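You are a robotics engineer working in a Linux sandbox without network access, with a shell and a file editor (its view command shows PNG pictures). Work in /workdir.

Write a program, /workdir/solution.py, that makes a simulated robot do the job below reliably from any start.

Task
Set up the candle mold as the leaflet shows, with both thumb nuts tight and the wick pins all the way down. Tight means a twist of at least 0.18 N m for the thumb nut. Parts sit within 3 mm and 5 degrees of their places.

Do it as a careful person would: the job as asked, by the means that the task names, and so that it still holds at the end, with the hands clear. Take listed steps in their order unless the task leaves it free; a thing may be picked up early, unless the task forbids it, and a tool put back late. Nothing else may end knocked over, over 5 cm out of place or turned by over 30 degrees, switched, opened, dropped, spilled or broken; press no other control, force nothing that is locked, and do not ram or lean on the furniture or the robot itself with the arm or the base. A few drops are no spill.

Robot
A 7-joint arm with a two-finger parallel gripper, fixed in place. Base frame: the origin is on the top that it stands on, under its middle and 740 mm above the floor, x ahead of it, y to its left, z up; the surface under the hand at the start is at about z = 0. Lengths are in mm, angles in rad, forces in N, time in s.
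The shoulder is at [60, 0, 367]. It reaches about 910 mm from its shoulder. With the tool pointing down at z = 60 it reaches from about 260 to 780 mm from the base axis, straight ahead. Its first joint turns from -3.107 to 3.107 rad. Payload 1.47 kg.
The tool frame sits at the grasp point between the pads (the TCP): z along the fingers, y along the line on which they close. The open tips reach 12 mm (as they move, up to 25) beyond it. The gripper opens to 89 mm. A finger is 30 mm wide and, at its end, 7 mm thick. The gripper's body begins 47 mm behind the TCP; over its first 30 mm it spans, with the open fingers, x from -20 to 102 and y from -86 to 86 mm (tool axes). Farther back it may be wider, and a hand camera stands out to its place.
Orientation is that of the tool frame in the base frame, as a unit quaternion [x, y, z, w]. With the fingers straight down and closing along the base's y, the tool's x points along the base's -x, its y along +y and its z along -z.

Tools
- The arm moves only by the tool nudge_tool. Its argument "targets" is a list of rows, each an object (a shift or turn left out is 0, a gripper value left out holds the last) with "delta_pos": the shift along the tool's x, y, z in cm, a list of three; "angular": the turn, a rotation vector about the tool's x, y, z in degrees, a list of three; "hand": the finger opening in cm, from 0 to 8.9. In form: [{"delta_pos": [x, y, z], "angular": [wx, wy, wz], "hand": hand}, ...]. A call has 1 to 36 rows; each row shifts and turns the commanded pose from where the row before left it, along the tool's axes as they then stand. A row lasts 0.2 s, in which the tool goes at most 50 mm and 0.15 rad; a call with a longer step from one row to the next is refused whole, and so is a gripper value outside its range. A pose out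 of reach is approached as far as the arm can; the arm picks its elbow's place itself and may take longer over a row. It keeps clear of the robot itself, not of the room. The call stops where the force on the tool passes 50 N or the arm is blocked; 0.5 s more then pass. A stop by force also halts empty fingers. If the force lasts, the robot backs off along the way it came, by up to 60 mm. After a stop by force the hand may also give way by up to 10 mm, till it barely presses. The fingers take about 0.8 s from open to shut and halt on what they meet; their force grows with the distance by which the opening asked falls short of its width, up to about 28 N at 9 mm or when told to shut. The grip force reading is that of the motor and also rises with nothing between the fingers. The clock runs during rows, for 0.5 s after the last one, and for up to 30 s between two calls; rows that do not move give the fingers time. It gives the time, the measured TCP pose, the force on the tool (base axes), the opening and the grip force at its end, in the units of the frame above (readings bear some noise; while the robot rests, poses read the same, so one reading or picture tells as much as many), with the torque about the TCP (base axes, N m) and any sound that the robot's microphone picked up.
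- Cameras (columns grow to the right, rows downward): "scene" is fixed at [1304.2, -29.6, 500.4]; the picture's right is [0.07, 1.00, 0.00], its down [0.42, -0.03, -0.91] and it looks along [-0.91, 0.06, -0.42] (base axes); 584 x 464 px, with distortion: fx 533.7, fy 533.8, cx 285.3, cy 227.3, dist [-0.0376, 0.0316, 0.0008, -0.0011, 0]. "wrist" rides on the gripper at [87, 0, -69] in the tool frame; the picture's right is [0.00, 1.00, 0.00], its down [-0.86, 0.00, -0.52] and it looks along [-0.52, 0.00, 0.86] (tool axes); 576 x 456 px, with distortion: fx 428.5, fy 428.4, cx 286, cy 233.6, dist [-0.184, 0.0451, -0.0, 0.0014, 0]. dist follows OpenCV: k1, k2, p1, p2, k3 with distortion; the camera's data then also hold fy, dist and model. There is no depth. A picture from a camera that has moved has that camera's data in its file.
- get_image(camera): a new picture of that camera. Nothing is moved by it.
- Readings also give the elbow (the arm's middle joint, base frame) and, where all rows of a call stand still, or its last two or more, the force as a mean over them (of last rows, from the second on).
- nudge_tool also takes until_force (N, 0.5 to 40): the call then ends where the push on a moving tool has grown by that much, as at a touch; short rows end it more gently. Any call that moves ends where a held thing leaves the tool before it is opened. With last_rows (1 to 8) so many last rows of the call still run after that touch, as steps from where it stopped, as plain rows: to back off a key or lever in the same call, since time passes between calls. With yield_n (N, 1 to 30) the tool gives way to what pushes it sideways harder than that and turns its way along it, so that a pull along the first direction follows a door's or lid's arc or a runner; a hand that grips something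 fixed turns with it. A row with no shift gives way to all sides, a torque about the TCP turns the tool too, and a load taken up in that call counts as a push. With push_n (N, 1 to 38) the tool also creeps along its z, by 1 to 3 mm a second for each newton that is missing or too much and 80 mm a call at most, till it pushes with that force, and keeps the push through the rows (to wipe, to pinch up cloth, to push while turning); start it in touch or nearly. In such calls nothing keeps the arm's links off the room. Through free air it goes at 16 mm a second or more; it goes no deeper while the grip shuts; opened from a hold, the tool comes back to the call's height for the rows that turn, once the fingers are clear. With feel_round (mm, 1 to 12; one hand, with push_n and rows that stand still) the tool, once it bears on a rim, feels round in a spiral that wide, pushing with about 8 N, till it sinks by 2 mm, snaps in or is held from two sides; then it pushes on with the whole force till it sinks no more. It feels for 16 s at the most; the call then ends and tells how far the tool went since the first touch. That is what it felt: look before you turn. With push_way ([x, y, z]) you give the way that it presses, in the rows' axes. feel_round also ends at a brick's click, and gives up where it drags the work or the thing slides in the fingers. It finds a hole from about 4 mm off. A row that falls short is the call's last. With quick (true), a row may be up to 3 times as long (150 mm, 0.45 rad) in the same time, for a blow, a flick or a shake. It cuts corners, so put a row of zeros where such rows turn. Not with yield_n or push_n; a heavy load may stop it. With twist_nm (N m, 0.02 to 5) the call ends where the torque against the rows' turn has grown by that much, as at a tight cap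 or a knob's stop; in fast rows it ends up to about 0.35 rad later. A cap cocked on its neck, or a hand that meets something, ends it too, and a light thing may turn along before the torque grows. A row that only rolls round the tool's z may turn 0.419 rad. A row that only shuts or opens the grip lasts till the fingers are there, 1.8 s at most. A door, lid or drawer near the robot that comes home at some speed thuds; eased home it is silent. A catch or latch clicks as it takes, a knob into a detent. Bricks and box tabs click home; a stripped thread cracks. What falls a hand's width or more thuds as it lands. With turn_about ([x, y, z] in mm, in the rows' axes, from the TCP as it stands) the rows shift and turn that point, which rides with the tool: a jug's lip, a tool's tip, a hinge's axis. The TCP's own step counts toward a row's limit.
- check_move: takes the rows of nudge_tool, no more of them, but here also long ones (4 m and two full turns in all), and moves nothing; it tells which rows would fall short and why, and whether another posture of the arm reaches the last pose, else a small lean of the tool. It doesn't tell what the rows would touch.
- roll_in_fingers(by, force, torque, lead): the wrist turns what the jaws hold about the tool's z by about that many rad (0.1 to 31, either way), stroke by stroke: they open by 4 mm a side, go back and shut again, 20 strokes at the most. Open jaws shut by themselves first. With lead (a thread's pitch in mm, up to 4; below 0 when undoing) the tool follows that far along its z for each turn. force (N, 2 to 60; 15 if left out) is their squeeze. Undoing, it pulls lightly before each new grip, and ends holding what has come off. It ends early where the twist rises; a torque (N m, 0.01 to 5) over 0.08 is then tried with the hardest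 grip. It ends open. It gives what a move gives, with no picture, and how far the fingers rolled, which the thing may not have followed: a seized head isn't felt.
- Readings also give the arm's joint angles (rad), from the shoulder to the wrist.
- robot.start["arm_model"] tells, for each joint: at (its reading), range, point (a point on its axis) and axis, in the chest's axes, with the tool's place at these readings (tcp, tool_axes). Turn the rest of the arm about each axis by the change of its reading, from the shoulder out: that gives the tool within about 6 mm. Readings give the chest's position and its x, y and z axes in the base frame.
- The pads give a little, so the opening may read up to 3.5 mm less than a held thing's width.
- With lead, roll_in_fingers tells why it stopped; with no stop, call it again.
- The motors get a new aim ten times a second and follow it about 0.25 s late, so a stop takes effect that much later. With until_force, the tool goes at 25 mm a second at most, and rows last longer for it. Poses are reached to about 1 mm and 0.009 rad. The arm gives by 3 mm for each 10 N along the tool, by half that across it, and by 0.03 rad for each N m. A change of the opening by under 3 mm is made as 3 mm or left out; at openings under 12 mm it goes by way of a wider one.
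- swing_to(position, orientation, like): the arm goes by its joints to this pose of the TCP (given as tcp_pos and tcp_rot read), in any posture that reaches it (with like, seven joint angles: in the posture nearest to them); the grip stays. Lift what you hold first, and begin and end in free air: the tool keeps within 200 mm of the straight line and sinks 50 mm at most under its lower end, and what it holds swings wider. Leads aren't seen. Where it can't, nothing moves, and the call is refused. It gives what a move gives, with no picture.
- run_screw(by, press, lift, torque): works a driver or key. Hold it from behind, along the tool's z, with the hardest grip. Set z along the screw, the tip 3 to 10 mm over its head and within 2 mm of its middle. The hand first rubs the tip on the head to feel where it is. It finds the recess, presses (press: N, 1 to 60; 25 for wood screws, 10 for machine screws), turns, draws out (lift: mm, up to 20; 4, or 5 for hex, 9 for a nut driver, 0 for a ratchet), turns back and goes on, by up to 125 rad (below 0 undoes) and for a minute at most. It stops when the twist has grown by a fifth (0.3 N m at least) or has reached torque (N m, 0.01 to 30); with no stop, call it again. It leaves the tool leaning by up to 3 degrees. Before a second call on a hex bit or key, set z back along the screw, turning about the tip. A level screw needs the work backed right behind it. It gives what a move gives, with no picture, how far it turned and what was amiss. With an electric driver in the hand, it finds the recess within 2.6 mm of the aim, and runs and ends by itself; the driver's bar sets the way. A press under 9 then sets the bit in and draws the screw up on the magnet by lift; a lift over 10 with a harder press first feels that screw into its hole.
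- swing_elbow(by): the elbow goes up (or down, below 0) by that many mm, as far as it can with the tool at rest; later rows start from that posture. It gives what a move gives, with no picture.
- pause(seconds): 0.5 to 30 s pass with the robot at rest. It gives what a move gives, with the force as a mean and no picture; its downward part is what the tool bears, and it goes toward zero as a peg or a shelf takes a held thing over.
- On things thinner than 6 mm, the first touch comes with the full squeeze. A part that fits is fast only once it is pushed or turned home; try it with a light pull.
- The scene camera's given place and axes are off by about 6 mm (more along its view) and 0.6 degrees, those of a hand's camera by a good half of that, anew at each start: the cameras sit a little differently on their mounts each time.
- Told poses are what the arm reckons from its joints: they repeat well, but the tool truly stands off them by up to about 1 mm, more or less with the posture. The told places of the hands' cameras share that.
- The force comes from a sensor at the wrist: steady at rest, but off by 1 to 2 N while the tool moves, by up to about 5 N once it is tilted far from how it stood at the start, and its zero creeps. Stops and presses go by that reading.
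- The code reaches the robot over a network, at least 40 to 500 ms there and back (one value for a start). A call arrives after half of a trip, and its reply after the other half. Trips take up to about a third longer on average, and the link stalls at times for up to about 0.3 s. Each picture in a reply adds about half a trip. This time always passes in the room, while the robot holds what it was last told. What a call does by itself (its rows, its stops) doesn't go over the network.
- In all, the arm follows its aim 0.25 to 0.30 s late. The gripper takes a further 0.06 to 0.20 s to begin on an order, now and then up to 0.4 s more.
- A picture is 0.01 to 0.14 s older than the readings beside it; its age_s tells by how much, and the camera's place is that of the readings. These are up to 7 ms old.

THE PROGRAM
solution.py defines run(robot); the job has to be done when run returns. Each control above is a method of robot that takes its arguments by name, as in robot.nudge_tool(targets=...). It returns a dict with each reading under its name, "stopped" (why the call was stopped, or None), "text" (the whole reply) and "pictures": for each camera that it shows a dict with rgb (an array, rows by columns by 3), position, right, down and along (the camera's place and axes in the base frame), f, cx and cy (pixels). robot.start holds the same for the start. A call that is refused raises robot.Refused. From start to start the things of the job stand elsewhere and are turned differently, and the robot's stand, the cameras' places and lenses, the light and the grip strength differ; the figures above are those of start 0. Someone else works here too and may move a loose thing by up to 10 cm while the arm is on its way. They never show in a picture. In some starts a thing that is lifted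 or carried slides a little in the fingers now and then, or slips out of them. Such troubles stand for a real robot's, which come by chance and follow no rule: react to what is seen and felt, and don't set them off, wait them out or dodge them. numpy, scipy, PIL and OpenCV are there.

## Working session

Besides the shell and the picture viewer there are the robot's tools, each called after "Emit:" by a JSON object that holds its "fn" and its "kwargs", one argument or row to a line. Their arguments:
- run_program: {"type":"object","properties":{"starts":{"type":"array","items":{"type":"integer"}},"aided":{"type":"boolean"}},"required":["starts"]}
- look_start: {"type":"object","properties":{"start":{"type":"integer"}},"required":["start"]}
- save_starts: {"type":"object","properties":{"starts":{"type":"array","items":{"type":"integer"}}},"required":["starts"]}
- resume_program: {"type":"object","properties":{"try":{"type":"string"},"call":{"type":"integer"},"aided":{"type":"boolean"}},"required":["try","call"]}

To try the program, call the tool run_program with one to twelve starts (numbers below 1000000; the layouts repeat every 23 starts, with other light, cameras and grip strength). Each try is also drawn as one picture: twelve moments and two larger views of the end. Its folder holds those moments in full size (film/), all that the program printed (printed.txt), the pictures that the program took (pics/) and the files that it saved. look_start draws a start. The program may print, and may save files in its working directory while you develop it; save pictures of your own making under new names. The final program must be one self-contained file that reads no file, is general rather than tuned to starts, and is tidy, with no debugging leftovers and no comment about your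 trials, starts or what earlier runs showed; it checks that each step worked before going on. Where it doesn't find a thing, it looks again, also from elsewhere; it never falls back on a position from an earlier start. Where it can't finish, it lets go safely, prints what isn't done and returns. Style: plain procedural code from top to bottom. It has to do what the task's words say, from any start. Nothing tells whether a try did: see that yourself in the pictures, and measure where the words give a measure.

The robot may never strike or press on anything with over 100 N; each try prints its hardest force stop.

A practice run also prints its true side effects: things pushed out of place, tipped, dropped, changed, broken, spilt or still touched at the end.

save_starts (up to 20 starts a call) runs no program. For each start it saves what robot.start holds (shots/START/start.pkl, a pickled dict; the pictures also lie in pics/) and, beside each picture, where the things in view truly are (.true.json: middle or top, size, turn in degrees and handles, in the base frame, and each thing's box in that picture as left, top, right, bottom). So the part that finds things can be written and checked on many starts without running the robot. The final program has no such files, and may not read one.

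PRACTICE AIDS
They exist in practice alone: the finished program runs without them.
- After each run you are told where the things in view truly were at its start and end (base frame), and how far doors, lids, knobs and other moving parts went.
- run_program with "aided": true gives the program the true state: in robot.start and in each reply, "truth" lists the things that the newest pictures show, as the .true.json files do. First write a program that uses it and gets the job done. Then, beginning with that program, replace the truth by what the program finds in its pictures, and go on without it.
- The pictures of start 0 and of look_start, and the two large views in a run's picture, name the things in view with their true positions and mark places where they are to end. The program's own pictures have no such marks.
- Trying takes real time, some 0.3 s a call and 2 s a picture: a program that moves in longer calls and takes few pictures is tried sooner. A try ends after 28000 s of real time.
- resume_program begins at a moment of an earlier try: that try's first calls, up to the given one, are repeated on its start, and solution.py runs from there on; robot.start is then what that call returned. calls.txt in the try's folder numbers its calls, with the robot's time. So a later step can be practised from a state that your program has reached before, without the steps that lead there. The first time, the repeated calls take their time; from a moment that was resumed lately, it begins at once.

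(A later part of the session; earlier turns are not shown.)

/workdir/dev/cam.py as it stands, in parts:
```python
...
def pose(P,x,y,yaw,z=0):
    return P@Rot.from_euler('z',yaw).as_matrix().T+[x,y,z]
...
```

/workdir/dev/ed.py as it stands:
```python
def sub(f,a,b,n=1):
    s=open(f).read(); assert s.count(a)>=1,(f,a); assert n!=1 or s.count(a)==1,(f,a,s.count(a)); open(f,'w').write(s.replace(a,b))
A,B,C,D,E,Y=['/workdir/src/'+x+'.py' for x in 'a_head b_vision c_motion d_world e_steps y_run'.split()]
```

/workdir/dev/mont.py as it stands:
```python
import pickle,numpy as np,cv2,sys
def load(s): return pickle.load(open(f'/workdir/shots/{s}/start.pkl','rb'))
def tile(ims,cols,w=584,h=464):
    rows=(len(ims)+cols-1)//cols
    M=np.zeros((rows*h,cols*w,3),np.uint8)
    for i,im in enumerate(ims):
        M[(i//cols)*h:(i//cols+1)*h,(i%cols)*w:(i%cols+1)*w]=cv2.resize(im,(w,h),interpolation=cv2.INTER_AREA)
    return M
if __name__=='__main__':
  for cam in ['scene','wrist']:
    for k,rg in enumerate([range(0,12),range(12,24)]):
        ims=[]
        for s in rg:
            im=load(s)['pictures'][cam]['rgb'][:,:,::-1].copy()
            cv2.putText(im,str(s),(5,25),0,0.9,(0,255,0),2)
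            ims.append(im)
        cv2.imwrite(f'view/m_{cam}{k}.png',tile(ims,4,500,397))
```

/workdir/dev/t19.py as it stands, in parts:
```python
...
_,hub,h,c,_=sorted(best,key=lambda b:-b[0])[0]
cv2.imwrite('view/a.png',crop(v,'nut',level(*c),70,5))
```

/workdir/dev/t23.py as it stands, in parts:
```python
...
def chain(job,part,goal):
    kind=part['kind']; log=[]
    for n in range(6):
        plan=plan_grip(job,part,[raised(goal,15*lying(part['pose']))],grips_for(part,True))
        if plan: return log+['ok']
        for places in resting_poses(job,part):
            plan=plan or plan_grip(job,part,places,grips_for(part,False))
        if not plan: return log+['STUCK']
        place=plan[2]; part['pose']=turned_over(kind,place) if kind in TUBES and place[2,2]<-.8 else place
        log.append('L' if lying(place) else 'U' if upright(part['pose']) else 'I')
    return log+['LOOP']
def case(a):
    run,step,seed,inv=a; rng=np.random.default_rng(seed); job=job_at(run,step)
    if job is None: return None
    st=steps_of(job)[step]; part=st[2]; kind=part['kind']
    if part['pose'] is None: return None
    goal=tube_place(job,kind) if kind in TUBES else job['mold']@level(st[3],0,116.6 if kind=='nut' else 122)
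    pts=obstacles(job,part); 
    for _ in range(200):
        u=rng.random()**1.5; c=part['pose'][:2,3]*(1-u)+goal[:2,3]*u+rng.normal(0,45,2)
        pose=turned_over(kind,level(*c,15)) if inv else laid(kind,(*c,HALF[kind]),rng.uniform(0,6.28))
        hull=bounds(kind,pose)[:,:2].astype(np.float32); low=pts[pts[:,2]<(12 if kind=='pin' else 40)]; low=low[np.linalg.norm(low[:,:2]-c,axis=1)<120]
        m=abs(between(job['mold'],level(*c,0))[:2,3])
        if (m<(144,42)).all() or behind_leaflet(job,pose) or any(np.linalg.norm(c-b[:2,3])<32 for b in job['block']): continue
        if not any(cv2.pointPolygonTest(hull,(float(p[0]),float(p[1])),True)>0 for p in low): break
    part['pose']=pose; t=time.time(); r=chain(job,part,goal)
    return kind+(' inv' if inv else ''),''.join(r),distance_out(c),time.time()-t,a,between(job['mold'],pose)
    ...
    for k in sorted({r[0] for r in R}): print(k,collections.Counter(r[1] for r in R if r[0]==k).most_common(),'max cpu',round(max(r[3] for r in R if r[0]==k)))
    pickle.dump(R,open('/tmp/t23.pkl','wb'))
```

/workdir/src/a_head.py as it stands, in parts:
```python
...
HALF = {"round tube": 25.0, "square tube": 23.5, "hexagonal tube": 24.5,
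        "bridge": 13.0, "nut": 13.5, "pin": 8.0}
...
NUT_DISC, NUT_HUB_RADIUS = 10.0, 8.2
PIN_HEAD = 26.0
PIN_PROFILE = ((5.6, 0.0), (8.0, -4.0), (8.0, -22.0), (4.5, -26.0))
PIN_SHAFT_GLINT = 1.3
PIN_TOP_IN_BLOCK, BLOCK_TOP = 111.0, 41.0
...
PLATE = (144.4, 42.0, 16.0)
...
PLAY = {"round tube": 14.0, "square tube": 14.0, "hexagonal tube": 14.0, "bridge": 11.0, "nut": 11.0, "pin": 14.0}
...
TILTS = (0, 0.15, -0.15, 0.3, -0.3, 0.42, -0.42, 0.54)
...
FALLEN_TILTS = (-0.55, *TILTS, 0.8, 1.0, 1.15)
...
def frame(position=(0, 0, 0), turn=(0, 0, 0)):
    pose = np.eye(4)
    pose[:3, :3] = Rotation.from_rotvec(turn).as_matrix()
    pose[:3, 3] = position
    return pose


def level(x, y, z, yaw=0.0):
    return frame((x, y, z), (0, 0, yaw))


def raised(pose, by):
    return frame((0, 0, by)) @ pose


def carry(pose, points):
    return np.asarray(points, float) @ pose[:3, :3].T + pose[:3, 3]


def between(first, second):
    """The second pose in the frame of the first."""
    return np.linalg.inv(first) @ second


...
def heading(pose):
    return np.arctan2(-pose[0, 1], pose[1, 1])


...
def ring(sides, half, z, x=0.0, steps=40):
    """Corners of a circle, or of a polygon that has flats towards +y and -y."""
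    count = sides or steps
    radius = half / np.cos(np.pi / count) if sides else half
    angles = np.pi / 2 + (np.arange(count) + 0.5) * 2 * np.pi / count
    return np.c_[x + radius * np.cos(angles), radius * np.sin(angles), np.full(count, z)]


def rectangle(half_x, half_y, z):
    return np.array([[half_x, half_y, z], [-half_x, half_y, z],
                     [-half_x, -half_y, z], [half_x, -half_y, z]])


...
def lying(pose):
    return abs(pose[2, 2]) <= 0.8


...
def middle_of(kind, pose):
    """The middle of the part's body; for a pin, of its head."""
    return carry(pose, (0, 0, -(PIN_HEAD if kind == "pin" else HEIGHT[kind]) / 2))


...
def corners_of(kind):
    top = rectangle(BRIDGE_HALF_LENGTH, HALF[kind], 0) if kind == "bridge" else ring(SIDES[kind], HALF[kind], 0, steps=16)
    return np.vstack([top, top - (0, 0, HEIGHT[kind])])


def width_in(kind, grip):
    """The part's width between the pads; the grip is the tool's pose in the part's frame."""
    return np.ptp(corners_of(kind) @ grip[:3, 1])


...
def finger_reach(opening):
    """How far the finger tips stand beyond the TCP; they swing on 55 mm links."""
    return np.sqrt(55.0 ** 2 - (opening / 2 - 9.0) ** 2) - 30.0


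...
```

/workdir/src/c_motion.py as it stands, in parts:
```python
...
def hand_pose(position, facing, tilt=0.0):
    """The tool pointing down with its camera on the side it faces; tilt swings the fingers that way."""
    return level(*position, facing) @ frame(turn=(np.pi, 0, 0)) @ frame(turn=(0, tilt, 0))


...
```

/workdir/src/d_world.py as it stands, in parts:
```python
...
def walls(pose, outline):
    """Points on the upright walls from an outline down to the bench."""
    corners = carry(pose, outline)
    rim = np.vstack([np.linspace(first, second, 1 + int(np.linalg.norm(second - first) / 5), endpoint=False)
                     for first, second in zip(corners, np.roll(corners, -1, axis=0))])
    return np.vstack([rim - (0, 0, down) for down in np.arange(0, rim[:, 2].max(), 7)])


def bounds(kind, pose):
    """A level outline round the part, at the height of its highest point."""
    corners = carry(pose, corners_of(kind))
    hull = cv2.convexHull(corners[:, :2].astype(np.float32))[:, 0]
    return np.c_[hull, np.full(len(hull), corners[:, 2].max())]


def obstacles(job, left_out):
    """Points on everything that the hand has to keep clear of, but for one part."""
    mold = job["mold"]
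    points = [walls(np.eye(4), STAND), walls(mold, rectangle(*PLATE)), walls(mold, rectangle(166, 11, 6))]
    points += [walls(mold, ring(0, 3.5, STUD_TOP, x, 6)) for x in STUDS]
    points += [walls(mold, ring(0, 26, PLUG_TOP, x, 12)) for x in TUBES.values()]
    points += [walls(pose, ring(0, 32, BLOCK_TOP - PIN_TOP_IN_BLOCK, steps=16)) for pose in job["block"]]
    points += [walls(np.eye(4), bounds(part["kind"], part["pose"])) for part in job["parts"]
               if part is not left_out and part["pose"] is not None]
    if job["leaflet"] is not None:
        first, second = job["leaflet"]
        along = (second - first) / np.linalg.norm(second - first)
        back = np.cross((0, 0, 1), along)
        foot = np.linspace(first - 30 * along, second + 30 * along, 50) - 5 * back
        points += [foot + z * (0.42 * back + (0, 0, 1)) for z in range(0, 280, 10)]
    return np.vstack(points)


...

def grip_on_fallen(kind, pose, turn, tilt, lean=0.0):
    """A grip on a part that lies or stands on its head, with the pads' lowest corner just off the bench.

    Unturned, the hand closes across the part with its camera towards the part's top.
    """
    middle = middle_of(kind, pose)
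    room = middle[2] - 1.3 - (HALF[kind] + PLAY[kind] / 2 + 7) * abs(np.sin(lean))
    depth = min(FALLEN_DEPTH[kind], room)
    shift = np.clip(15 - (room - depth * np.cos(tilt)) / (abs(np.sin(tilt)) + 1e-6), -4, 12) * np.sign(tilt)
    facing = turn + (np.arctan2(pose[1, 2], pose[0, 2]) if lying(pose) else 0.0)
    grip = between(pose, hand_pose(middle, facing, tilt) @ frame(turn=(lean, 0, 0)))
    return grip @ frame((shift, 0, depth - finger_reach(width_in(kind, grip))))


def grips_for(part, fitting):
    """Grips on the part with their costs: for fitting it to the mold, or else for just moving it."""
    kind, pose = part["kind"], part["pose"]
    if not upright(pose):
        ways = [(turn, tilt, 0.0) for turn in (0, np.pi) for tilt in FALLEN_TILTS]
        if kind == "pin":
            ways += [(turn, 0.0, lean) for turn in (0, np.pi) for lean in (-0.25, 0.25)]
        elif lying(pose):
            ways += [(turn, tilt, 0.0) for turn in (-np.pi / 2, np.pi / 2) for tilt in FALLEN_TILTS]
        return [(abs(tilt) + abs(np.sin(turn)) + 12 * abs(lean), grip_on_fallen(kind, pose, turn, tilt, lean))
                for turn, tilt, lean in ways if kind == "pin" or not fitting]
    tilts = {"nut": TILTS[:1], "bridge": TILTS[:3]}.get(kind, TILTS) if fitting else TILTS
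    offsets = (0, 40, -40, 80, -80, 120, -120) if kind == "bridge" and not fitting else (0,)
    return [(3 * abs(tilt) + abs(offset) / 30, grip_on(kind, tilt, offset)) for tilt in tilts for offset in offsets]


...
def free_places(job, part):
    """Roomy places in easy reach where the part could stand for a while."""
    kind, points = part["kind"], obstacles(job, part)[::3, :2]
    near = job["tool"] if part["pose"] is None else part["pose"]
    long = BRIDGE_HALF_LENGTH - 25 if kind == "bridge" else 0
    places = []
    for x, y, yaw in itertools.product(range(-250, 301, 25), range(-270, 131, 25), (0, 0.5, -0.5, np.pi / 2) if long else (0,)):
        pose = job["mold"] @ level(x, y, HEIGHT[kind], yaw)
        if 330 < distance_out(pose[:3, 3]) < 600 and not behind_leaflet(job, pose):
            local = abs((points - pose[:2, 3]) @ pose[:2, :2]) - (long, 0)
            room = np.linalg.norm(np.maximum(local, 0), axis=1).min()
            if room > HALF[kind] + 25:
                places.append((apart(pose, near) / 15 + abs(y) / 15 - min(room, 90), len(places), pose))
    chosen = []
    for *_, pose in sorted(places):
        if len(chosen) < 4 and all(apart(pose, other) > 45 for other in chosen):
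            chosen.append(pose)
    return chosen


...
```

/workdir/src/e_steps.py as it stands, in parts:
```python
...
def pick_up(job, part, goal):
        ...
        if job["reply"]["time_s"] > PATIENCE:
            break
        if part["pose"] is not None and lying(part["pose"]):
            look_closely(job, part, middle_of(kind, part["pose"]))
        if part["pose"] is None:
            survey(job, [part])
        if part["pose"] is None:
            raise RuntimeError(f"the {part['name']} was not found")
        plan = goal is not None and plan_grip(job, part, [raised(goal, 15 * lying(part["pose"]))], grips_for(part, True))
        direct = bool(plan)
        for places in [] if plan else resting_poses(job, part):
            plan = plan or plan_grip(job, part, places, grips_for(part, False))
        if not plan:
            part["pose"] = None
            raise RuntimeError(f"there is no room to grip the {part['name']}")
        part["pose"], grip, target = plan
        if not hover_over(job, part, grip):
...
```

```bash
cd /workdir && cat src/b_vision.py
```

```text
# ---------------------------------------------------------------- pictures

def balanced(rgb):
    """The picture with its colour cast and brightness evened out against the bench."""
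    image = rgb.astype(np.float32)
    pixels = image[::4, ::4].reshape(-1, 3) + 1
    warmth = np.log(pixels[:, :2] / pixels[:, 1:])
    wooden = pixels[(warmth[:, 0] > 0.08) & (warmth[:, 0] < 0.48) & (warmth[:, 1] > 0.24)
                    & (warmth[:, 1] < 0.75) & (pixels[:, 0] > 70)]
    if len(wooden) < 300:
        return image
    lighter = wooden[wooden[:, 1] >= np.percentile(wooden[:, 1], 30)]
    return image * (BENCH_COLOUR / np.median(lighter, axis=0)).astype(np.float32)


def make_view(picture):
    pose = frame(picture["position"])
    axes = np.array([picture["right"], picture["down"], picture["along"]], float).T
    pose[:3, :3] = Rotation.from_matrix(axes).as_matrix()
    return {"image": balanced(picture["rgb"]), "told": pose, "pose": pose, "fingers": None,
            "focal": np.array([picture["f"], picture.get("fy", picture["f"])]),
            "middle": np.array([picture["cx"], picture["cy"]]),
            "lens": np.array(picture.get("dist", np.zeros(5)), float)}


def project(view, points):
    """Pixels of base-frame points; what lies far outside the view lands off the picture."""
    local = (points - view["pose"][:3, 3]) @ view["pose"][:3, :3]
    depth = np.maximum(local[..., 2], 1.0)
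    x, y = local[..., 0] / depth, local[..., 1] / depth
    k1, k2, p1, p2, k3 = view["lens"]
    square = np.minimum(x * x + y * y, 1.7)
    gain = 1 + square * (k1 + square * (k2 + square * k3))
    bent = np.stack([x * gain + 2 * p1 * x * y * (square < 1.7) + p2 * (square + 2 * np.minimum(x * x, 1.7)),
                     y * gain + 2 * p2 * x * y * (square < 1.7) + p1 * (square + 2 * np.minimum(y * y, 1.7))], -1)
    return bent * view["focal"] + view["middle"]


def sample(view, pixels, border=cv2.BORDER_REPLICATE):
    pixels = np.clip(pixels, -1000, 5000).astype(np.float32)
    return cv2.remap(view["image"], pixels[..., 0], pixels[..., 1], cv2.INTER_LINEAR,
                     borderMode=border, borderValue=tuple(BENCH_COLOUR))


def visible(view, points):
    """Which points are inside the picture and not behind a finger."""
    pixels = project(view, points)
    size = np.array(view["image"].shape[1::-1])
    seen = ((pixels > 4) & (pixels < size - 5)).all(axis=1)
    if view["fingers"] is not None:
        to_tool = np.linalg.inv(view["tool"])
        eye = carry(to_tool, view["pose"][:3, 3])
        rays = carry(to_tool, points) - eye + 1e-9
        cuts = (view["fingers"][:, :, None] - eye) / rays
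        enter, leave = cuts.min(axis=1).max(axis=2), cuts.max(axis=1).min(axis=2)
        seen &= ~((enter < leave) & (enter < 1)).any(axis=0)
    return seen


def plan_view(view, centre, reach, z, step):
    """The picture laid onto the level plane at z, and each cell's place on that plane."""
    ticks = np.arange(-reach, reach + step / 2, step)
    x, y = np.meshgrid(centre[0] + ticks, centre[1] + ticks)
    cells = np.stack([x, y, np.full_like(x, z)], -1)
    return sample(view, project(view, cells), cv2.BORDER_CONSTANT), cells


def log_ratio(image, first, second):
    return np.log((image[..., first] + 6) / (image[..., second] + 6))


def ramp(values, low, high):
    return np.clip((values - low) / (high - low), 0, 1).astype(np.float32)


def stencil(outlines, yaw, step, filled=True):
    """A kernel that takes the mean over these outlines, turned by yaw."""
    turned = [carry(level(0, 0, 0, yaw), outline)[:, :2] / step for outline in outlines]
    half = int(max(np.linalg.norm(outline, axis=1).max() for outline in turned)) + 2
    kernel = np.zeros((2 * half + 1, 2 * half + 1), np.uint8)
    corners = [np.round((outline + half) * 16).astype(np.int32) for outline in turned]
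    if filled:
        cv2.fillPoly(kernel, corners, 255, cv2.LINE_AA, 4)
    else:
        cv2.polylines(kernel, corners, True, 255, 1, cv2.LINE_AA, 4)
    return kernel.astype(np.float32) / kernel.sum()


def mean_over(feature, outlines, yaw, step, filled=True):
    return cv2.filter2D(feature, -1, stencil(outlines, yaw, step, filled))


def peaks(scores, yaws, cells, floor, count, spacing):
    """Level poses at the highest peaks of score maps, which are one for each yaw."""
    scores = np.array(scores)
    best = scores.max(axis=0)
    rows, columns = np.nonzero((best == maximum_filter(best, spacing)) & (best > floor))
    order = np.argsort(-best[rows, columns])[:count]
    return [level(*cells[row, column], yaws[scores[:, row, column].argmax()])
            for row, column in zip(rows[order], columns[order])]


# ---------------------------------------------------------------- fitting outlines

def silhouette(corners, eye):
    """The corners of a convex body that form its outline as seen from the eye."""
    ahead = corners.mean(axis=0) - eye
    axes = np.linalg.svd(ahead[None])[2]
    local = (corners - eye) @ axes.T
    flat = (1000 * local[:, 1:] / local[:, :1]).astype(np.float32)
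    return corners[cv2.convexHull(flat, returnPoints=False).ravel()]


def closed(corners, colour):
    """An outline: the starts and ends of its stretches, a point inside, its colour."""
    return corners, np.roll(corners, -1, axis=0), corners.mean(axis=0), colour


def plate_outline(eye):
    """The edges of the plate's top that face away from the eye."""
    starts, ends, inside, colour = closed(rectangle(*PLATE), BLUE)
    middles = (starts + ends) / 2
    far = ((middles - inside) * (eye - middles)).sum(axis=1) < 0
    return starts[far], ends[far], inside, colour


def prism_outline(sides, half, high, low, eye):
    """The edges of a prism or cylinder between two heights that show from its side."""
    top, bottom = ring(sides, half, high), ring(sides, half, low)
    middles = (top + np.roll(top, -1, axis=0)) / 2
    facing = ((eye - middles) * middles)[:, :2].sum(axis=1) > 0
    long = facing | np.roll(facing, 1) if sides else facing ^ np.roll(facing, 1)
    upper, lower = facing | (eye[2] > high), facing | (eye[2] < low)
    return (np.vstack([top[long], top[upper], bottom[lower]]),
            np.vstack([bottom[long], np.roll(top, -1, axis=0)[upper], np.roll(bottom, -1, axis=0)[lower]]),
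            np.array([0, 0, (high + low) / 2]), ANY_COLOUR)


def nut_outlines(eye, on_its_side):
    """A nut is a disc with a hub under it; the disc hides the hub from above."""
    below, low = eye[2] < -NUT_DISC, -HEIGHT["nut"]
    outlines = [closed(ring(0, 3.0, low if below else 0, 0, 20), HOLE)]
    for radius, top, bottom in [(HALF["nut"], 0, -NUT_DISC), (NUT_HUB_RADIUS, -NUT_DISC, low)][:1 + below]:
        outlines.append(prism_outline(0, radius, top, bottom, eye) if on_its_side
                        else closed(ring(0, radius, bottom if below else top), ANY_COLOUR))
    return outlines


def outlines_of(kind, eye, on_its_side):
    """What shows of a part, in its own frame."""
    if kind == "mold":
        outlines = [plate_outline(eye)]
        for tube, x in TUBES.items():
            half = HALF[tube] - 3.0
            corners = np.vstack([ring(SIDES[tube], half, PLATE[2], x),
                                 ring(SIDES[tube], half, PLUG_TOP - 3.6, x),
                                 ring(SIDES[tube], half - 1.9, PLUG_TOP, x)])
            outlines.append(closed(silhouette(corners, eye), RED))
        return outlines
    half = HALF[kind]
    if kind in TUBES and on_its_side:
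        return [prism_outline(SIDES[kind], half, 0, -HEIGHT[kind], eye)]
    if kind in TUBES:
        return [closed(ring(SIDES[kind], half - TUBE_WALL, 0), HOLLOW),
                closed(ring(SIDES[kind], half, 0), GREY)]
    if kind == "bridge":
        return [closed(rectangle(BRIDGE_HALF_LENGTH, half, 0), ANY_COLOUR)] + [
            closed(ring(0, radius, 0, x, 16), HOLE) for x, radius in BRIDGE_HOLES.items()]
    if kind == "nut":
        return nut_outlines(eye, on_its_side)
    rings = [ring(0, radius, z) for radius, z in PIN_PROFILE]
    head = silhouette(np.vstack(rings), eye)
    if np.linalg.norm(eye) < 150:
        return [closed(head, ANY_COLOUR), closed(rings[0], ANY_COLOUR)]
    if on_its_side:
        shaft = np.vstack([ring(0, PIN_SHAFT_GLINT, z, steps=6) for z in (-PIN_HEAD - 2, 4 - HEIGHT[kind])])
        return [closed(head, YELLOW), closed(silhouette(shaft, eye), GREY)]
    return [closed(head, YELLOW)]


def find_edges(view, kind, pose, reach):
    """Looks across the part's expected outline for the real one, up to reach pixels away.

    Returns the outline's visible points, their normals and found pixels in the picture,
    whether an edge was found at each, and the share of the outline that is visible.
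    """
    eye = carry(np.linalg.inv(pose), view["pose"][:3, 3])
    spacing = 3 * np.linalg.norm(eye) / view["focal"][0]
    offsets = np.arange(-reach - 1.5, reach + 1.6, 0.25)
    parts, total = [], 0
    for starts, ends, inside, colour in outlines_of(kind, eye, lying(pose)):
        counts = np.maximum(1, np.linalg.norm(ends - starts, axis=1) // spacing).astype(int)
        along = np.repeat(ends - starts, counts, axis=0)
        shares = np.concatenate([(np.arange(count) + 0.5) / count for count in counts] + [[]])
        points = np.repeat(starts, counts, axis=0) + along * shares[:, None]
        total += len(points)
        seen = visible(view, carry(pose, points))
        if not seen.any():
            continue
        points, along = points[seen], along[seen]
        pixels = project(view, carry(pose, points))
        tangents = project(view, carry(pose, points + 1e-3 * along)) - pixels
        tangents /= np.linalg.norm(tangents, axis=1, keepdims=True) + 1e-12
        outward = project(view, carry(pose, points + 1e-3 * (points - inside))) - pixels
        normals = tangents[:, ::-1] * [1, -1]
        normals *= np.sign((normals * outward).sum(axis=1, keepdims=True))
        lines = pixels[:, None] + offsets[:, None] * normals[:, None]
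        profiles = sum(sample(view, lines + side * tangents[:, None]) for side in (-0.8, 0, 0.8)) / 3
        slopes = -4 * gaussian_filter1d(profiles, 2.5, axis=1, order=1, mode="nearest")
        if colour is ANY_COLOUR or kind in TUBES and reach * spacing < 3:
            fall = np.linalg.norm(slopes, axis=2) / 1.5
        else:
            fall = slopes @ np.array(colour)
        crests = (fall[:, 1:-1] >= fall[:, :-2]) & (fall[:, 1:-1] > fall[:, 2:]) & (abs(offsets[1:-1]) <= reach)
        at = (fall[:, 1:-1] * crests).argmax(axis=1) + 1
        before, top, after = (fall[np.arange(len(at)), at + shift] for shift in (-1, 0, 1))
        shift = offsets[at] + 0.125 * np.clip((after - before) / (2 * top - before - after + 1e-6), -1, 1)
        found = (top > 3.5) & (abs(offsets[at]) <= reach)
        parts.append((points, normals, pixels + shift[:, None] * normals, found))
    if not parts:
        return np.zeros((0, 3)), np.zeros((0, 2)), np.zeros((0, 2)), np.zeros(0, bool), 0.0
    points, normals, pixels, found = (np.concatenate(column) for column in zip(*parts))
    return points, normals, pixels, found, len(points) / total


def misfit(view, pose, edges):
    points, normals, pixels = edges[:3]
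    return ((project(view, carry(pose, points)) - pixels) * normals).sum(axis=1)


def softened(residuals, scale):
    """Residuals whose squares grow only slowly beyond the scale, so that strays count little."""
    return np.sign(residuals) * np.sqrt(np.log1p((residuals / scale) ** 2))


def fit_part(views, kind, guess, slack, reaches):
    """The pose at which the part's outline lies on the edges in the views.

    Also returns the share of the visible outline that fits, and the share that is visible.
    """
    def posed(scaled):
        return guess @ frame(*np.split(scaled * slack, 2))

    scaled = np.zeros(6)
    for reach in reaches:
        edges = [find_edges(view, kind, posed(scaled), reach) for view in views]
        found, shown = np.concatenate([edge[3] for edge in edges]), np.mean([edge[4] for edge in edges])
        if found.sum() < 12:
            return guess, 0.0, shown

        def errors(scaled):
            return np.concatenate([misfit(view, posed(scaled), edge) for view, edge in zip(views, edges)])

        scaled = least_squares(lambda trial: np.r_[softened(errors(trial)[found], reach / 3), trial],
                               scaled, method="lm", xtol=1e-4, ftol=1e-4).x
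    return posed(scaled), np.mean(found & (abs(errors(scaled)) < 0.9)), shown


# ---------------------------------------------------------------- finding things

def guess_mold(view, centre, reach):
    """Where three red plugs stand in a row on a blue plate."""
    step = 3.0
    plan, cells = plan_view(view, centre, reach, 23.0, step)
    red = ramp(log_ratio(plan, 0, 1), 0.5, 0.75)
    blue = ramp(log_ratio(plan, 2, 0), -0.25, 0.0)
    plugs = [ring(0, 19, 0, x) for x in TUBES.values()]
    plate = [rectangle(135, 33, 0)]
    yaws = np.radians(np.arange(0, 180, 4))
    scores = [(mean_over(red, plugs, yaw, step) - mean_over(red, plate, yaw, step, False))
              * mean_over(blue, plate, yaw, step, False) for yaw in yaws]
    return [raised(pose, -23.0) for pose in peaks(scores, yaws, cells, 0.15, 1, 25)]


def guess_tubes(view, kind, centre, reach, top):
    """Where a thin grey rim of this shape shows."""
    step = 1.25
    plan, cells = plan_view(view, centre, reach, top, step)
    shape = cv2.getStructuringElement(cv2.MORPH_ELLIPSE, (7, 7))
    rims = ramp(cv2.morphologyEx(plan @ np.float32(GREY), cv2.MORPH_TOPHAT, shape), 4, 25)
    dark = ramp(plan[..., 2], 130, 70)
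    sides, half = SIDES[kind], HALF[kind]
    yaws = np.radians(np.arange(0, 360 / sides, 5)) if sides else [0.0]
    inside = mean_over(dark, [ring(0, 15, 0)], 0, step)
    scores = [inside * mean_over(rims, [ring(sides, half - TUBE_WALL / 2, 0)], yaw, step, False)
              for yaw in yaws]
    return peaks(scores, yaws, cells, 0.25, 3, 25)


def guess_bridge(view, centre, reach, top):
    """Where dark dots on brown wood are spaced like the bridge's holes."""
    step = 1.0
    plan, cells = plan_view(view, centre, reach + BRIDGE_HALF_LENGTH, top, step)
    around = np.dstack([mean_over(plan[..., channel], [ring(0, 7, 0)], 0, step, False) for channel in range(3)])
    closing = cv2.morphologyEx(plan[..., 0], cv2.MORPH_CLOSE, np.ones((11, 11), np.uint8))
    darkness = 1 - cv2.GaussianBlur(plan[..., 0], (0, 0), 0.9) / (np.minimum(around[..., 0], closing) + 5)
    brown = (abs(log_ratio(around, 0, 1) - 0.34) < 0.18) & (abs(log_ratio(around, 1, 2) - 0.25) < 0.22)
    dots = np.array([pose[:2, 3] for pose in peaks([darkness * brown], [0.0], cells, 0.33, 40, 11)])
    holes = np.array(list(BRIDGE_HOLES))
    guesses = []
    for first, second in itertools.combinations(dots, 2):
        length = np.linalg.norm(second - first)
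        along = (second - first) / length
        for one, other in itertools.combinations(holes, 2):
            if abs(length - (other - one)) < 2 + 0.015 * length:
                middle = (first + second) / 2 - along * (one + other) / 2
                gaps = np.linalg.norm((middle + holes[:, None] * along)[:, None] - dots, axis=2).min(axis=1)
                if (gaps < 3).sum() >= 3:
                    guesses.append((np.minimum(gaps, 5).sum(), *middle, np.arctan2(along[1], along[0])))
    return [level(x, y, top, yaw) for _, x, y, yaw in sorted(guesses)[:1]]


def yellowness(image):
    return ramp(log_ratio(image, 1, 2), 0.62, 0.85) * ramp(log_ratio(image, 0, 1), 0.75, 0.6)


def guess_nuts(view, centre, reach, top):
    """Where a dark dot shows in a disc that is yellow or glares."""
    step = 1.0
    plan, cells = plan_view(view, centre, reach, top, step)
    face = [ring(0, 6.5, 0), ring(0, 9.5, 0)]
    brass = np.maximum(yellowness(plan), ramp(plan[..., 1], 170, 200))
    middle = mean_over(plan[..., 1], [ring(0, 1.5, 0)], 0, step)
    darkness = 1 - middle / (mean_over(plan[..., 1], face, 0, step, False) + 1)
    return peaks([mean_over(brass, face, 0, step, False) ** 2 * darkness], [0.0], cells, 0.08, 10, 15)


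def guess_pins(view, centre, reach, top):
    """Where a yellow spot as large as a pin's head shows."""
    step, depth = 1.25, PIN_HEAD / 2
    plan, cells = plan_view(view, centre, reach, top - depth, step)
    score = cv2.GaussianBlur(mean_over(yellowness(plan), [ring(0, HALF["pin"] + 2, 0)], 0, step), (0, 0), 2)
    return [raised(pose, depth) for pose in peaks([score], [0.0], cells, 0.3, 8, 11)]


def find_standing(view, kind, centre, reach, floor):
    """The parts of a kind that stand at the floor's height within reach of the centre, as (quality, kind, pose)."""
    top = PIN_TOP_IN_BLOCK if kind == "pin" else floor + HEIGHT[kind]
    if kind in TUBES:
        guesses = guess_tubes(view, kind, centre, reach, top)
    else:
        guesses = {"bridge": guess_bridge, "nut": guess_nuts, "pin": guess_pins}[kind](view, centre, reach, top)
    found = []
    for guess in guesses:
        scale = view["focal"][0] / np.linalg.norm(guess[:3, 3] - view["pose"][:3, 3])
        widest = max(2.5, (2 if kind in TUBES else 4) * scale)
        pose, fitting, shown = fit_part([view], kind, guess, STANDING, (widest, (widest + 2) / 2, 2))
        if fitting > MIN_FIT[kind] and shown > 0.5:
            found.append((fitting ** 3 * shown * min(scale, 2) ** 0.5, kind, pose))
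    return found


def greyness(image):
    blue = log_ratio(image, 2, 0)
    return ramp(blue, -0.45, -0.25) * ramp(blue, 0.2, 0.1)


def along_shaft(views, head):
    """The pose of a lying pin with its head here and its shaft where a thin grey line leads away."""
    poses = [laid("pin", head, yaw, pitch) for yaw in np.radians(np.arange(0, 360, 2))
             for pitch in np.arange(-0.5, 0.8, 0.07)[::3 - len(views)] if 90 * np.sin(pitch) < head[2] + 3]
    lines = np.array([(0, y, z) for y in (0, -4, 4) for z in range(-30, -94, -4)], float)
    points = np.array([carry(pose, lines) for pose in poses])
    score = 0
    for view in views:
        middle, left, right = np.split(log_ratio(sample(view, project(view, points)), 2, 0), 3, axis=1)
        score = score + np.clip(np.minimum(abs(middle - left), abs(middle - right)), 0, 0.2).mean(axis=1)
    return poses[np.argmax(score)]


def find_lying(views, kind, centre, reach, lifts, count):
    """The ways in which a part may lie near the centre, lifted off the bench by so much, as (quality, pose)."""
    length, width, above = PATCH[kind]
    step, yaws, found = width / 6, np.radians(np.arange(0, 180, 6)), []
    for lift in lifts:
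        plans = [plan_view(view, centre, reach, HALF[kind] + lift + above, step) for view in views]
        patch = sum((greyness if kind in TUBES else yellowness)(plan) for plan, _ in plans) / len(plans)
        scores = [mean_over(patch, [rectangle(length - step, width - step, 0)], yaw, step)
                  - mean_over(patch, [rectangle(length + 2 * step, width + 2 * step, 0)], yaw, step, False)
                  for yaw in yaws]
        for peak in peaks(scores, yaws, plans[0][1], 0.25, count, 15):
            middle = peak[:3, 3] - (0, 0, above)
            guesses = [along_shaft(views, middle)] if kind == "pin" else [
                laid(kind, middle, heading(peak) + turn, pitch) for pitch in ((-0.25, 0, 0.25) if lift else (0,))
                for turn in (np.arange(0, 6, np.pi / 6) if kind == "nut" else (0,))]
            for guess in guesses:
                pose, fitting, shown = fit_part(views, kind, guess, LYING, (7, 5, 3, 2))
                found.append((fitting * min(1, shown / 0.6), pose))
    return sorted(found, key=lambda way: -way[0])


def find_leaflet(views, mold):
    """The ends of the leaflet's foot: the edge of the largest white patch that faces the mold."""
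    white = False
    for view in views:
        plan, cells = plan_view(view, mold[:2, 3], 600, 0.0, 4.0)
        white = white | (log_ratio(plan, 2, 0) > -0.25) & (plan[..., 1] > 110) & (plan[..., 1] < 245)
    white &= (abs(carry(np.linalg.inv(mold), cells)[..., :2]) > (180, 70)).any(axis=2)
    white = cv2.morphologyEx(white.astype(np.uint8), cv2.MORPH_OPEN, np.ones((5, 5), np.uint8))
    white = cv2.morphologyEx(white, cv2.MORPH_CLOSE, np.ones((7, 7), np.uint8))
    contours = cv2.findContours(white, cv2.RETR_EXTERNAL, cv2.CHAIN_APPROX_SIMPLE)[0]
    best, foot = 0.0, None
    for contour in contours:
        if cv2.contourArea(contour) < 1000:
            continue
        hull = cv2.approxPolyDP(cv2.convexHull(contour), 2.5, True)[:, 0]
        corners = cells[hull[:, 1], hull[:, 0]]
        for first, second in zip(corners, np.roll(corners, -1, axis=0)):
            facing = np.cross(first - mold[:3, 3], first - second)[2]
            score = facing / np.linalg.norm((first + second) / 2 - mold[:3, 3]) ** 2
            if score > best:
                best, foot = score, (first, second)
    return foot
```

```bash
cd /workdir && cat dev/lib.py && cat > dev/t24.py <<'EOF'
from lib import *
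for run in sorted(glob.glob('runs/020*'))+sorted(glob.glob('runs/018*')):
    f=sorted(glob.glob(run+'/job_*.pkl'))
    if not f: continue
    c,n,j=pickle.load(open(f[0],'rb'))
    b=sorted([between(j['mold'],p)[:2,3].tolist() for p in j['block']])
    print(run,np.round(b,1).tolist())
EOF
python3 dev/t24.py
```

```text
import glob,json,pickle,sys,time,os
import numpy as np, cv2
np.set_printoptions(suppress=True,precision=2,linewidth=200)
exec(''.join(open(f).read() for f in sorted(glob.glob('/workdir/src/[a-y]_*.py'))))
trace=print; checkpoint=lambda *a:None
def loadpic(f):
    j=json.load(open(f[:-4]+'.json')); j['rgb']=cv2.imread(f)[:,:,::-1].copy(); return j
def start(s): return pickle.load(open(f'/workdir/shots/{s}/start.pkl','rb'))
NAMES={'round mold tube':'round tube','square mold tube':'square tube','hexagonal mold tube':'hexagonal tube','wick bridge':'bridge','wick pin':'pin','thumb nut':'nut'}
def truth(s): return [(NAMES[t['name']],np.array(t['centre']),t['yaw']) for t in json.load(open(f'/workdir/shots/{s%23}/pics/000_scene.true.json'))['things'] if t['name'] in NAMES]
def overlay(view,kind,pose,k=2,reach=2):
    im=cv2.resize(np.clip(view['image'],0,255).astype(np.uint8)[...,::-1],None,fx=k,fy=k,interpolation=cv2.INTER_CUBIC)
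    e=find_edges(view,kind,pose,reach); m=misfit(view,pose,e)
    for p,f,r in zip(project(view,carry(pose,e[0])),e[3],m):
        cv2.circle(im,(int((p[0]+.5)*k*4-2),int((p[1]+.5)*k*4-2)),4,(0,255,0) if f and abs(r)<.9 else (255,0,255),-1,cv2.LINE_AA,2)
    return im
def views_of(run,error=None):
    L=pickle.load(open(run+'/log.pkl','rb')); fs=sorted(glob.glob(run+'/pics/*_wrist.png'))[1:]
    if error is None: error=pickle.load(open(run+'/cal.pkl','rb'))[1]
    out=[]; last=None; k=0
    for i,(n,a,r) in enumerate(L):
        if 'tcp_pos' in r: last=r
        if n=='get_image' and a['camera']=='wrist':
            p=dict(r['pictures']['wrist']); p['rgb']=cv2.imread(fs[k])[:,:,::-1].copy(); v=make_view(p); v['file']=fs[k]; k+=1
            v['pose']=v['told']@error; v['tool']=frame(last['tcp_pos'],Rotation.from_quat(last['tcp_rot']).as_rotvec()); v['fingers']=hand_boxes(last['grip_width'])[:8]; v['call']=i; v['truth']=r.get('truth'); v['opening']=last['grip_width']
            out.append(v)
    return out
def crop(view,kind,pose,half=32,k=5,marks=True):
    c=project(view,pose[:3,3]); im=overlay(view,kind,pose,k) if marks else cv2.resize(np.clip(view['image'],0,255).astype(np.uint8)[...,::-1],None,fx=k,fy=k,interpolation=cv2.INTER_CUBIC)
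    return cv2.getRectSubPix(im,(2*half*k,2*half*k),(float(c[0]*k),float(c[1]*k)))
sys.path.insert(0,'/workdir/dev')
from mont import tile
runs/020_start11 [[247.0, 41.5], [299.0, 41.0], [352.9, 42.1]]
runs/020_start15 [[247.5, 40.7], [299.3, 40.1], [353.9, 41.0]]
runs/020_start21 [[246.4, 41.4], [298.1, 40.7], [351.8, 41.8]]
runs/020_start22 [[246.8, 41.1], [298.7, 40.5], [352.8, 41.6]]
runs/020_start24 [[246.7, 41.7], [298.6, 40.7], [352.7, 41.8]]
runs/020_start27 [[247.2, 42.2], [298.4, 40.9], [352.6, 41.9]]
runs/020_start29 [[246.8, 41.5], [298.7, 40.7], [352.7, 41.9]]
runs/020_start30 [[247.6, 40.4], [299.3, 40.1], [353.2, 41.3]]
runs/020_start33 [[245.7, 42.3], [298.7, 40.5], [352.1, 42.3]]
runs/020_start36 [[246.7, 41.5], [298.7, 40.7], [352.6, 41.8]]
runs/020_start41 [[247.1, 40.4], [299.0, 39.7], [352.8, 41.2]]
runs/020_start9 [[247.1, 40.6], [299.1, 40.0], [353.0, 41.1]]
runs/018_start0 [[247.0, 41.2], [299.0, 40.4], [353.1, 41.7]]
runs/018_start1 [[247.3, 42.2], [297.9, 39.7], [352.3, 40.6]]
runs/018_start10 [[248.2, 39.4], [300.7, 38.6], [355.1, 39.9]]
runs/018_start11 [[247.1, 41.5], [299.0, 40.9], [352.9, 42.0]]
runs/018_start12 [[247.2, 41.9], [298.3, 41.2], [352.4, 42.1]]
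runs/018_start17 [[246.5, 41.6], [298.4, 40.9], [352.2, 42.1]]
runs/018_start18 [[247.0, 41.0], [298.8, 40.4], [352.6, 41.8]]
runs/018_start19 [[246.4, 42.0], [298.3, 41.3], [352.1, 42.5]]
runs/018_start4 [[247.5, 42.2], [298.8, 40.6], [353.1, 41.6]]
runs/018_start6 [[247.1, 40.4], [298.9, 39.8], [352.8, 40.8]]
runs/018_start7 [[248.1, 40.0], [300.1, 39.4], [353.7, 40.9]]
runs/018_start9 [[247.2, 40.8], [299.1, 40.0], [353.0, 41.2]]
```

```bash
cd /workdir && cat > /tmp/e.py <<'EOF'
exec(open('/workdir/dev/ed.py').read())
sub(D,'''    points += [walls(pose, ring(0, 32, BLOCK_TOP - PIN_TOP_IN_BLOCK, steps=16)) for pose in job["block"]]
''','''    points += [walls(level(*hole[:2, 3], 0, heading(mold)), outline) for hole in job["block"]
               for outline in (rectangle(24, 21, BLOCK_TOP), rectangle(41, 11, 6))]
''')
EOF
python3 /tmp/e.py && sed -i "s/any(np.linalg.norm(c-b\[:2,3\])<32 for b in job\['block'\])/(abs(between(job['mold'],level(*c,0))[:2,3]-(299,41))<(76,21)).all()/" dev/t23.py && time python3 dev/t23.py 8 9 10; grep -h "## dropped.*pin" runs/021*/trace.txt | head; grep -h "close look.*pin" runs/021*/trace.txt | sort -k7 | awk 'NR%12==0' | head -20
```

```text
pin [('Lok', 49), ('STUCK', 41), ('ok', 10), ('LLLLLLLOOP', 6)] max cpu 3
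[5082] ## dropped first pin 1 12 [([502.0, 184.0, 8.0], 90), ([749.0, 133.0, 59.0], 1), ([802.0, 134.0, 59.0], 1)]
[228] ## dropped first pin 4 12 [([581.0, 468.0, 6.0], 86), ([699.0, 333.0, 59.0], 1), ([752.0, 334.0, 59.0], 1)]
[361] ## dropped first pin 3 12 [([284.0, 253.0, 59.0], 2), ([283.0, 201.0, 59.0], 1), ([299.0, 274.0, 45.0], 141)]
[270] ## dropped first pin 2 6 [([362.0, 227.0, 8.0], 90), ([333.0, 151.0, 59.0], 1), ([334.0, 98.0, 59.0], 1)]
[335] ## dropped second pin 1 12 [([367.0, 308.0, 8.0], 90), ([293.0, 379.0, 69.0], 1), ([436.0, 174.0, 8.0], 90)]
[5281]   close look third pin [536.94 177.09   8.  ] 0.81 [540.62 177.8    8.92] [ 0.99 -0.14 -0.01]
[385]   close look third pin [288.91 291.13   8.  ] 0.39 [293.64 298.54  15.99] [-0.24  0.79 -0.56]
[450]   close look third pin [293.99 297.29  14.45] 0.73 [293.67 297.3   14.11] [-0.14  0.6  -0.79]
[597]   close look third pin [423.58 348.77   8.  ] 0.68 [420.76 378.98   8.72] [ 0.71  0.7  -0.01]
[532]   close look second pin [423.71 373.77   8.  ] 0.00
[489]   close look second pin [423.71 373.77   8.  ] 0.72 [419.6  377.75   8.87] [ 0.71  0.7  -0.01]
[383]   close look third pin [551.95 498.82   8.  ] 0.79 [552.1  495.9    7.23] [-0.72  0.69 -0.06]
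real	0m21.112s
user	0m37.844s
sys	0m1.526s
```

```bash
cd /workdir && cat > dev/t25.py <<'EOF'
from lib import *
R=pickle.load(open('/tmp/t23.pkl','rb'))
im=np.full((700,1400,3),255,np.uint8)
P=lambda p:(int(500+2*p[0]),int(300-2*p[1]))
def poly(c,col): cv2.polylines(im,[np.array([P(p) for p in c])],True,col,1,cv2.LINE_AA)
poly(rectangle(*PLATE),(0,0,0)); poly(rectangle(76,21,0)+(299,41,0),(0,0,0)); poly(rectangle(166,11,0),(0,0,0))
for k,r,d,t,a,p in R:
    if len(sys.argv)>1 and k!=sys.argv[1]: continue
    kind=k.replace(' inv','')
    col=(0,0,255) if 'STUCK' in r else (255,0,0) if 'LOOP' in r else (0,170,0)
    if kind=='pin':
        cv2.line(im,P(carry(p,(0,0,0))),P(carry(p,(0,0,-105))),col,1,cv2.LINE_AA)
        poly(carry(p,[(0,8,0),(0,-8,0),(0,-8,-26),(0,8,-26)]),col)
    else: poly(bounds(kind,p),col)
    if 'ok' not in r: cv2.putText(im,str(int(d)),P(p[:3,3]),0,0.4,col,1,cv2.LINE_AA)
cv2.imwrite('view/a.png',im)
EOF
python3 dev/t25.py
```

```text
(no output)
```

View /workdir/view/a.png

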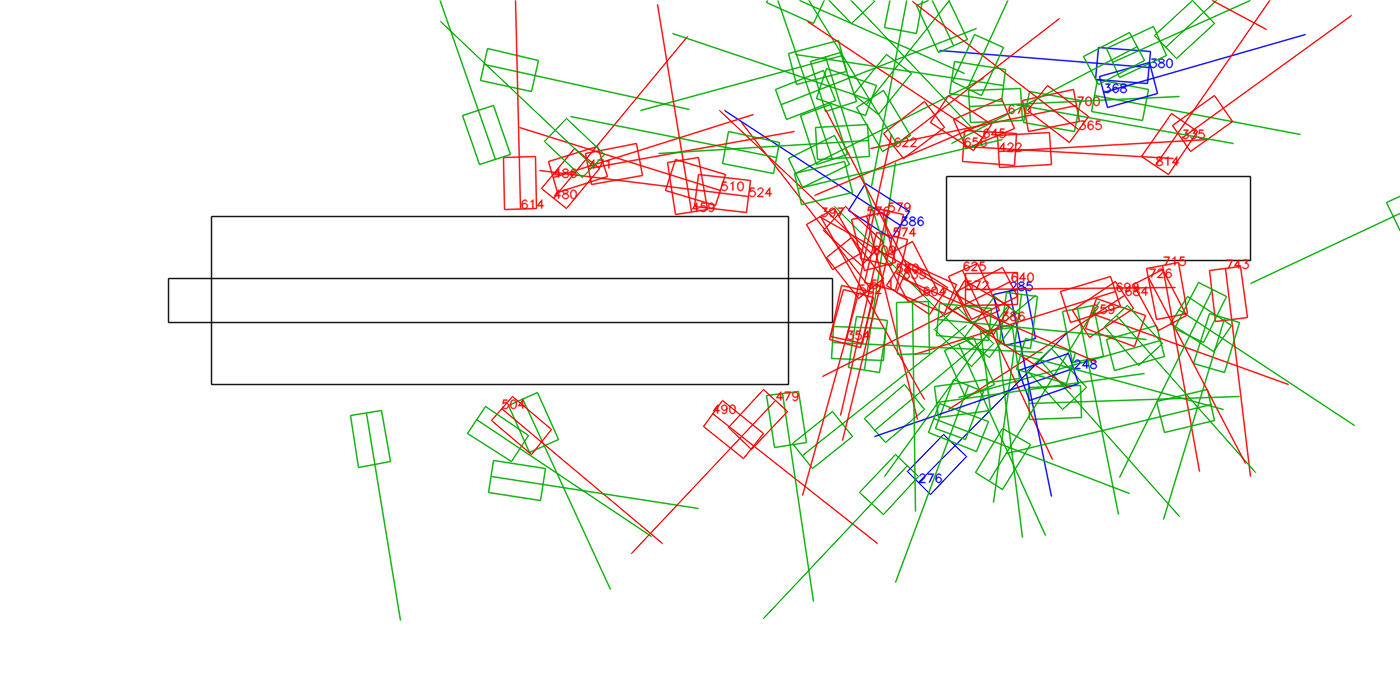

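```bash
cd /workdir && cat > /tmp/e.py <<'EOF'
exec(open('/workdir/dev/ed.py').read())
sub(A,'PIN_HEAD = 26.0\n','PIN_HEAD, PIN_SHAFT = 26.0, 3.5\n')
sub(A,'''    return np.ptp(corners_of(kind) @ grip[:3, 1])
''','''    on_shaft = kind == "pin" and carry(grip, (0, 0, finger_reach(0)))[2] < -PIN_HEAD - 14
    return PIN_SHAFT if on_shaft else np.ptp(corners_of(kind) @ grip[:3, 1])
''')
sub(D,'''def grip_on_fallen(kind, pose, turn, tilt, lean=0.0):
    """A grip on a part that lies or stands on its head, with the pads' lowest corner just off the bench.

    Unturned, the hand closes across the part with its camera towards the part's top.
    """
    middle = middle_of(kind, pose)
    room = middle[2] - 1.3 - (HALF[kind] + PLAY[kind] / 2 + 7) * abs(np.sin(lean))
''','''def grip_on_fallen(kind, pose, turn, tilt, offset=0.0):
    """A grip on a part that lies or stands on its head, with the pads' lowest corner just off the bench.

    Unturned, the hand closes across the part with its camera towards the part's top.
    The offset takes it from the middle of a pin's head along the shaft.
    """
    middle = middle_of(kind, pose) - offset * pose[:3, 2]
    room = middle[2] - 1.3
''')
sub(D,'''hand_pose(middle, facing, tilt) @ frame(turn=(lean, 0, 0)))''','''hand_pose(middle, facing, tilt))''')
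sub(D,'''        if kind == "pin":
            ways += [(turn, 0.0, lean) for turn in (0, np.pi) for lean in (-0.25, 0.25)]
        elif lying(pose):
            ways += [(turn, tilt, 0.0) for turn in (-np.pi / 2, np.pi / 2) for tilt in FALLEN_TILTS]
        return [(abs(tilt) + abs(np.sin(turn)) + 12 * abs(lean), grip_on_fallen(kind, pose, turn, tilt, lean))
                for turn, tilt, lean in ways if kind == "pin" or not fitting]
''','''        if kind == "pin" and not fitting:
            ways += [(turn, tilt, offset) for turn in (0, np.pi) for tilt in TILTS[::2] for offset in (36, 52, 68, 84)]
        elif kind != "pin" and lying(pose):
            ways += [(turn, tilt, 0.0) for turn in (-np.pi / 2, np.pi / 2) for tilt in FALLEN_TILTS]
        return [(abs(tilt) + abs(np.sin(turn)) + offset / 25, grip_on_fallen(kind, pose, turn, tilt, offset))
                for turn, tilt, offset in ways if kind == "pin" or not fitting]
''')
sub(D,'''for tilt in TILTS[::2] for offset in (36, 52, 68, 84)]''','''for tilt in (0, 0.3, -0.3) for offset in (36, 52, 68, 84)]''')
sub(E,'raised(goal, 15 * lying(part["pose"]))','raised(goal, 30 * lying(part["pose"]))')
sub(D,'min(room, 90)','min(room, 130)')
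EOF
python3 /tmp/e.py && sed -i "s/15\*lying/30*lying/" dev/t23.py && time python3 dev/t23.py 8 9 10; python3 dev/t25.py; python3 - <<'EOF'
import pickle,glob
L=pickle.load(open('/workdir/runs/020_start9/log.pkl','rb'))
print(sorted({round(r['grip_width'],1) for n,a,r in L if 'grip_width' in r})[:12])
EOF
```

```text
pin [('Lok', 83), ('ok', 13), ('STUCK', 10)] max cpu 1
[0.0, 15.7, 24.8, 25.2, 25.9, 26.8, 29.5, 30.1, 30.4, 36.4, 36.7, 37.3]
real	0m16.989s
user	0m32.231s
sys	0m1.186s
```

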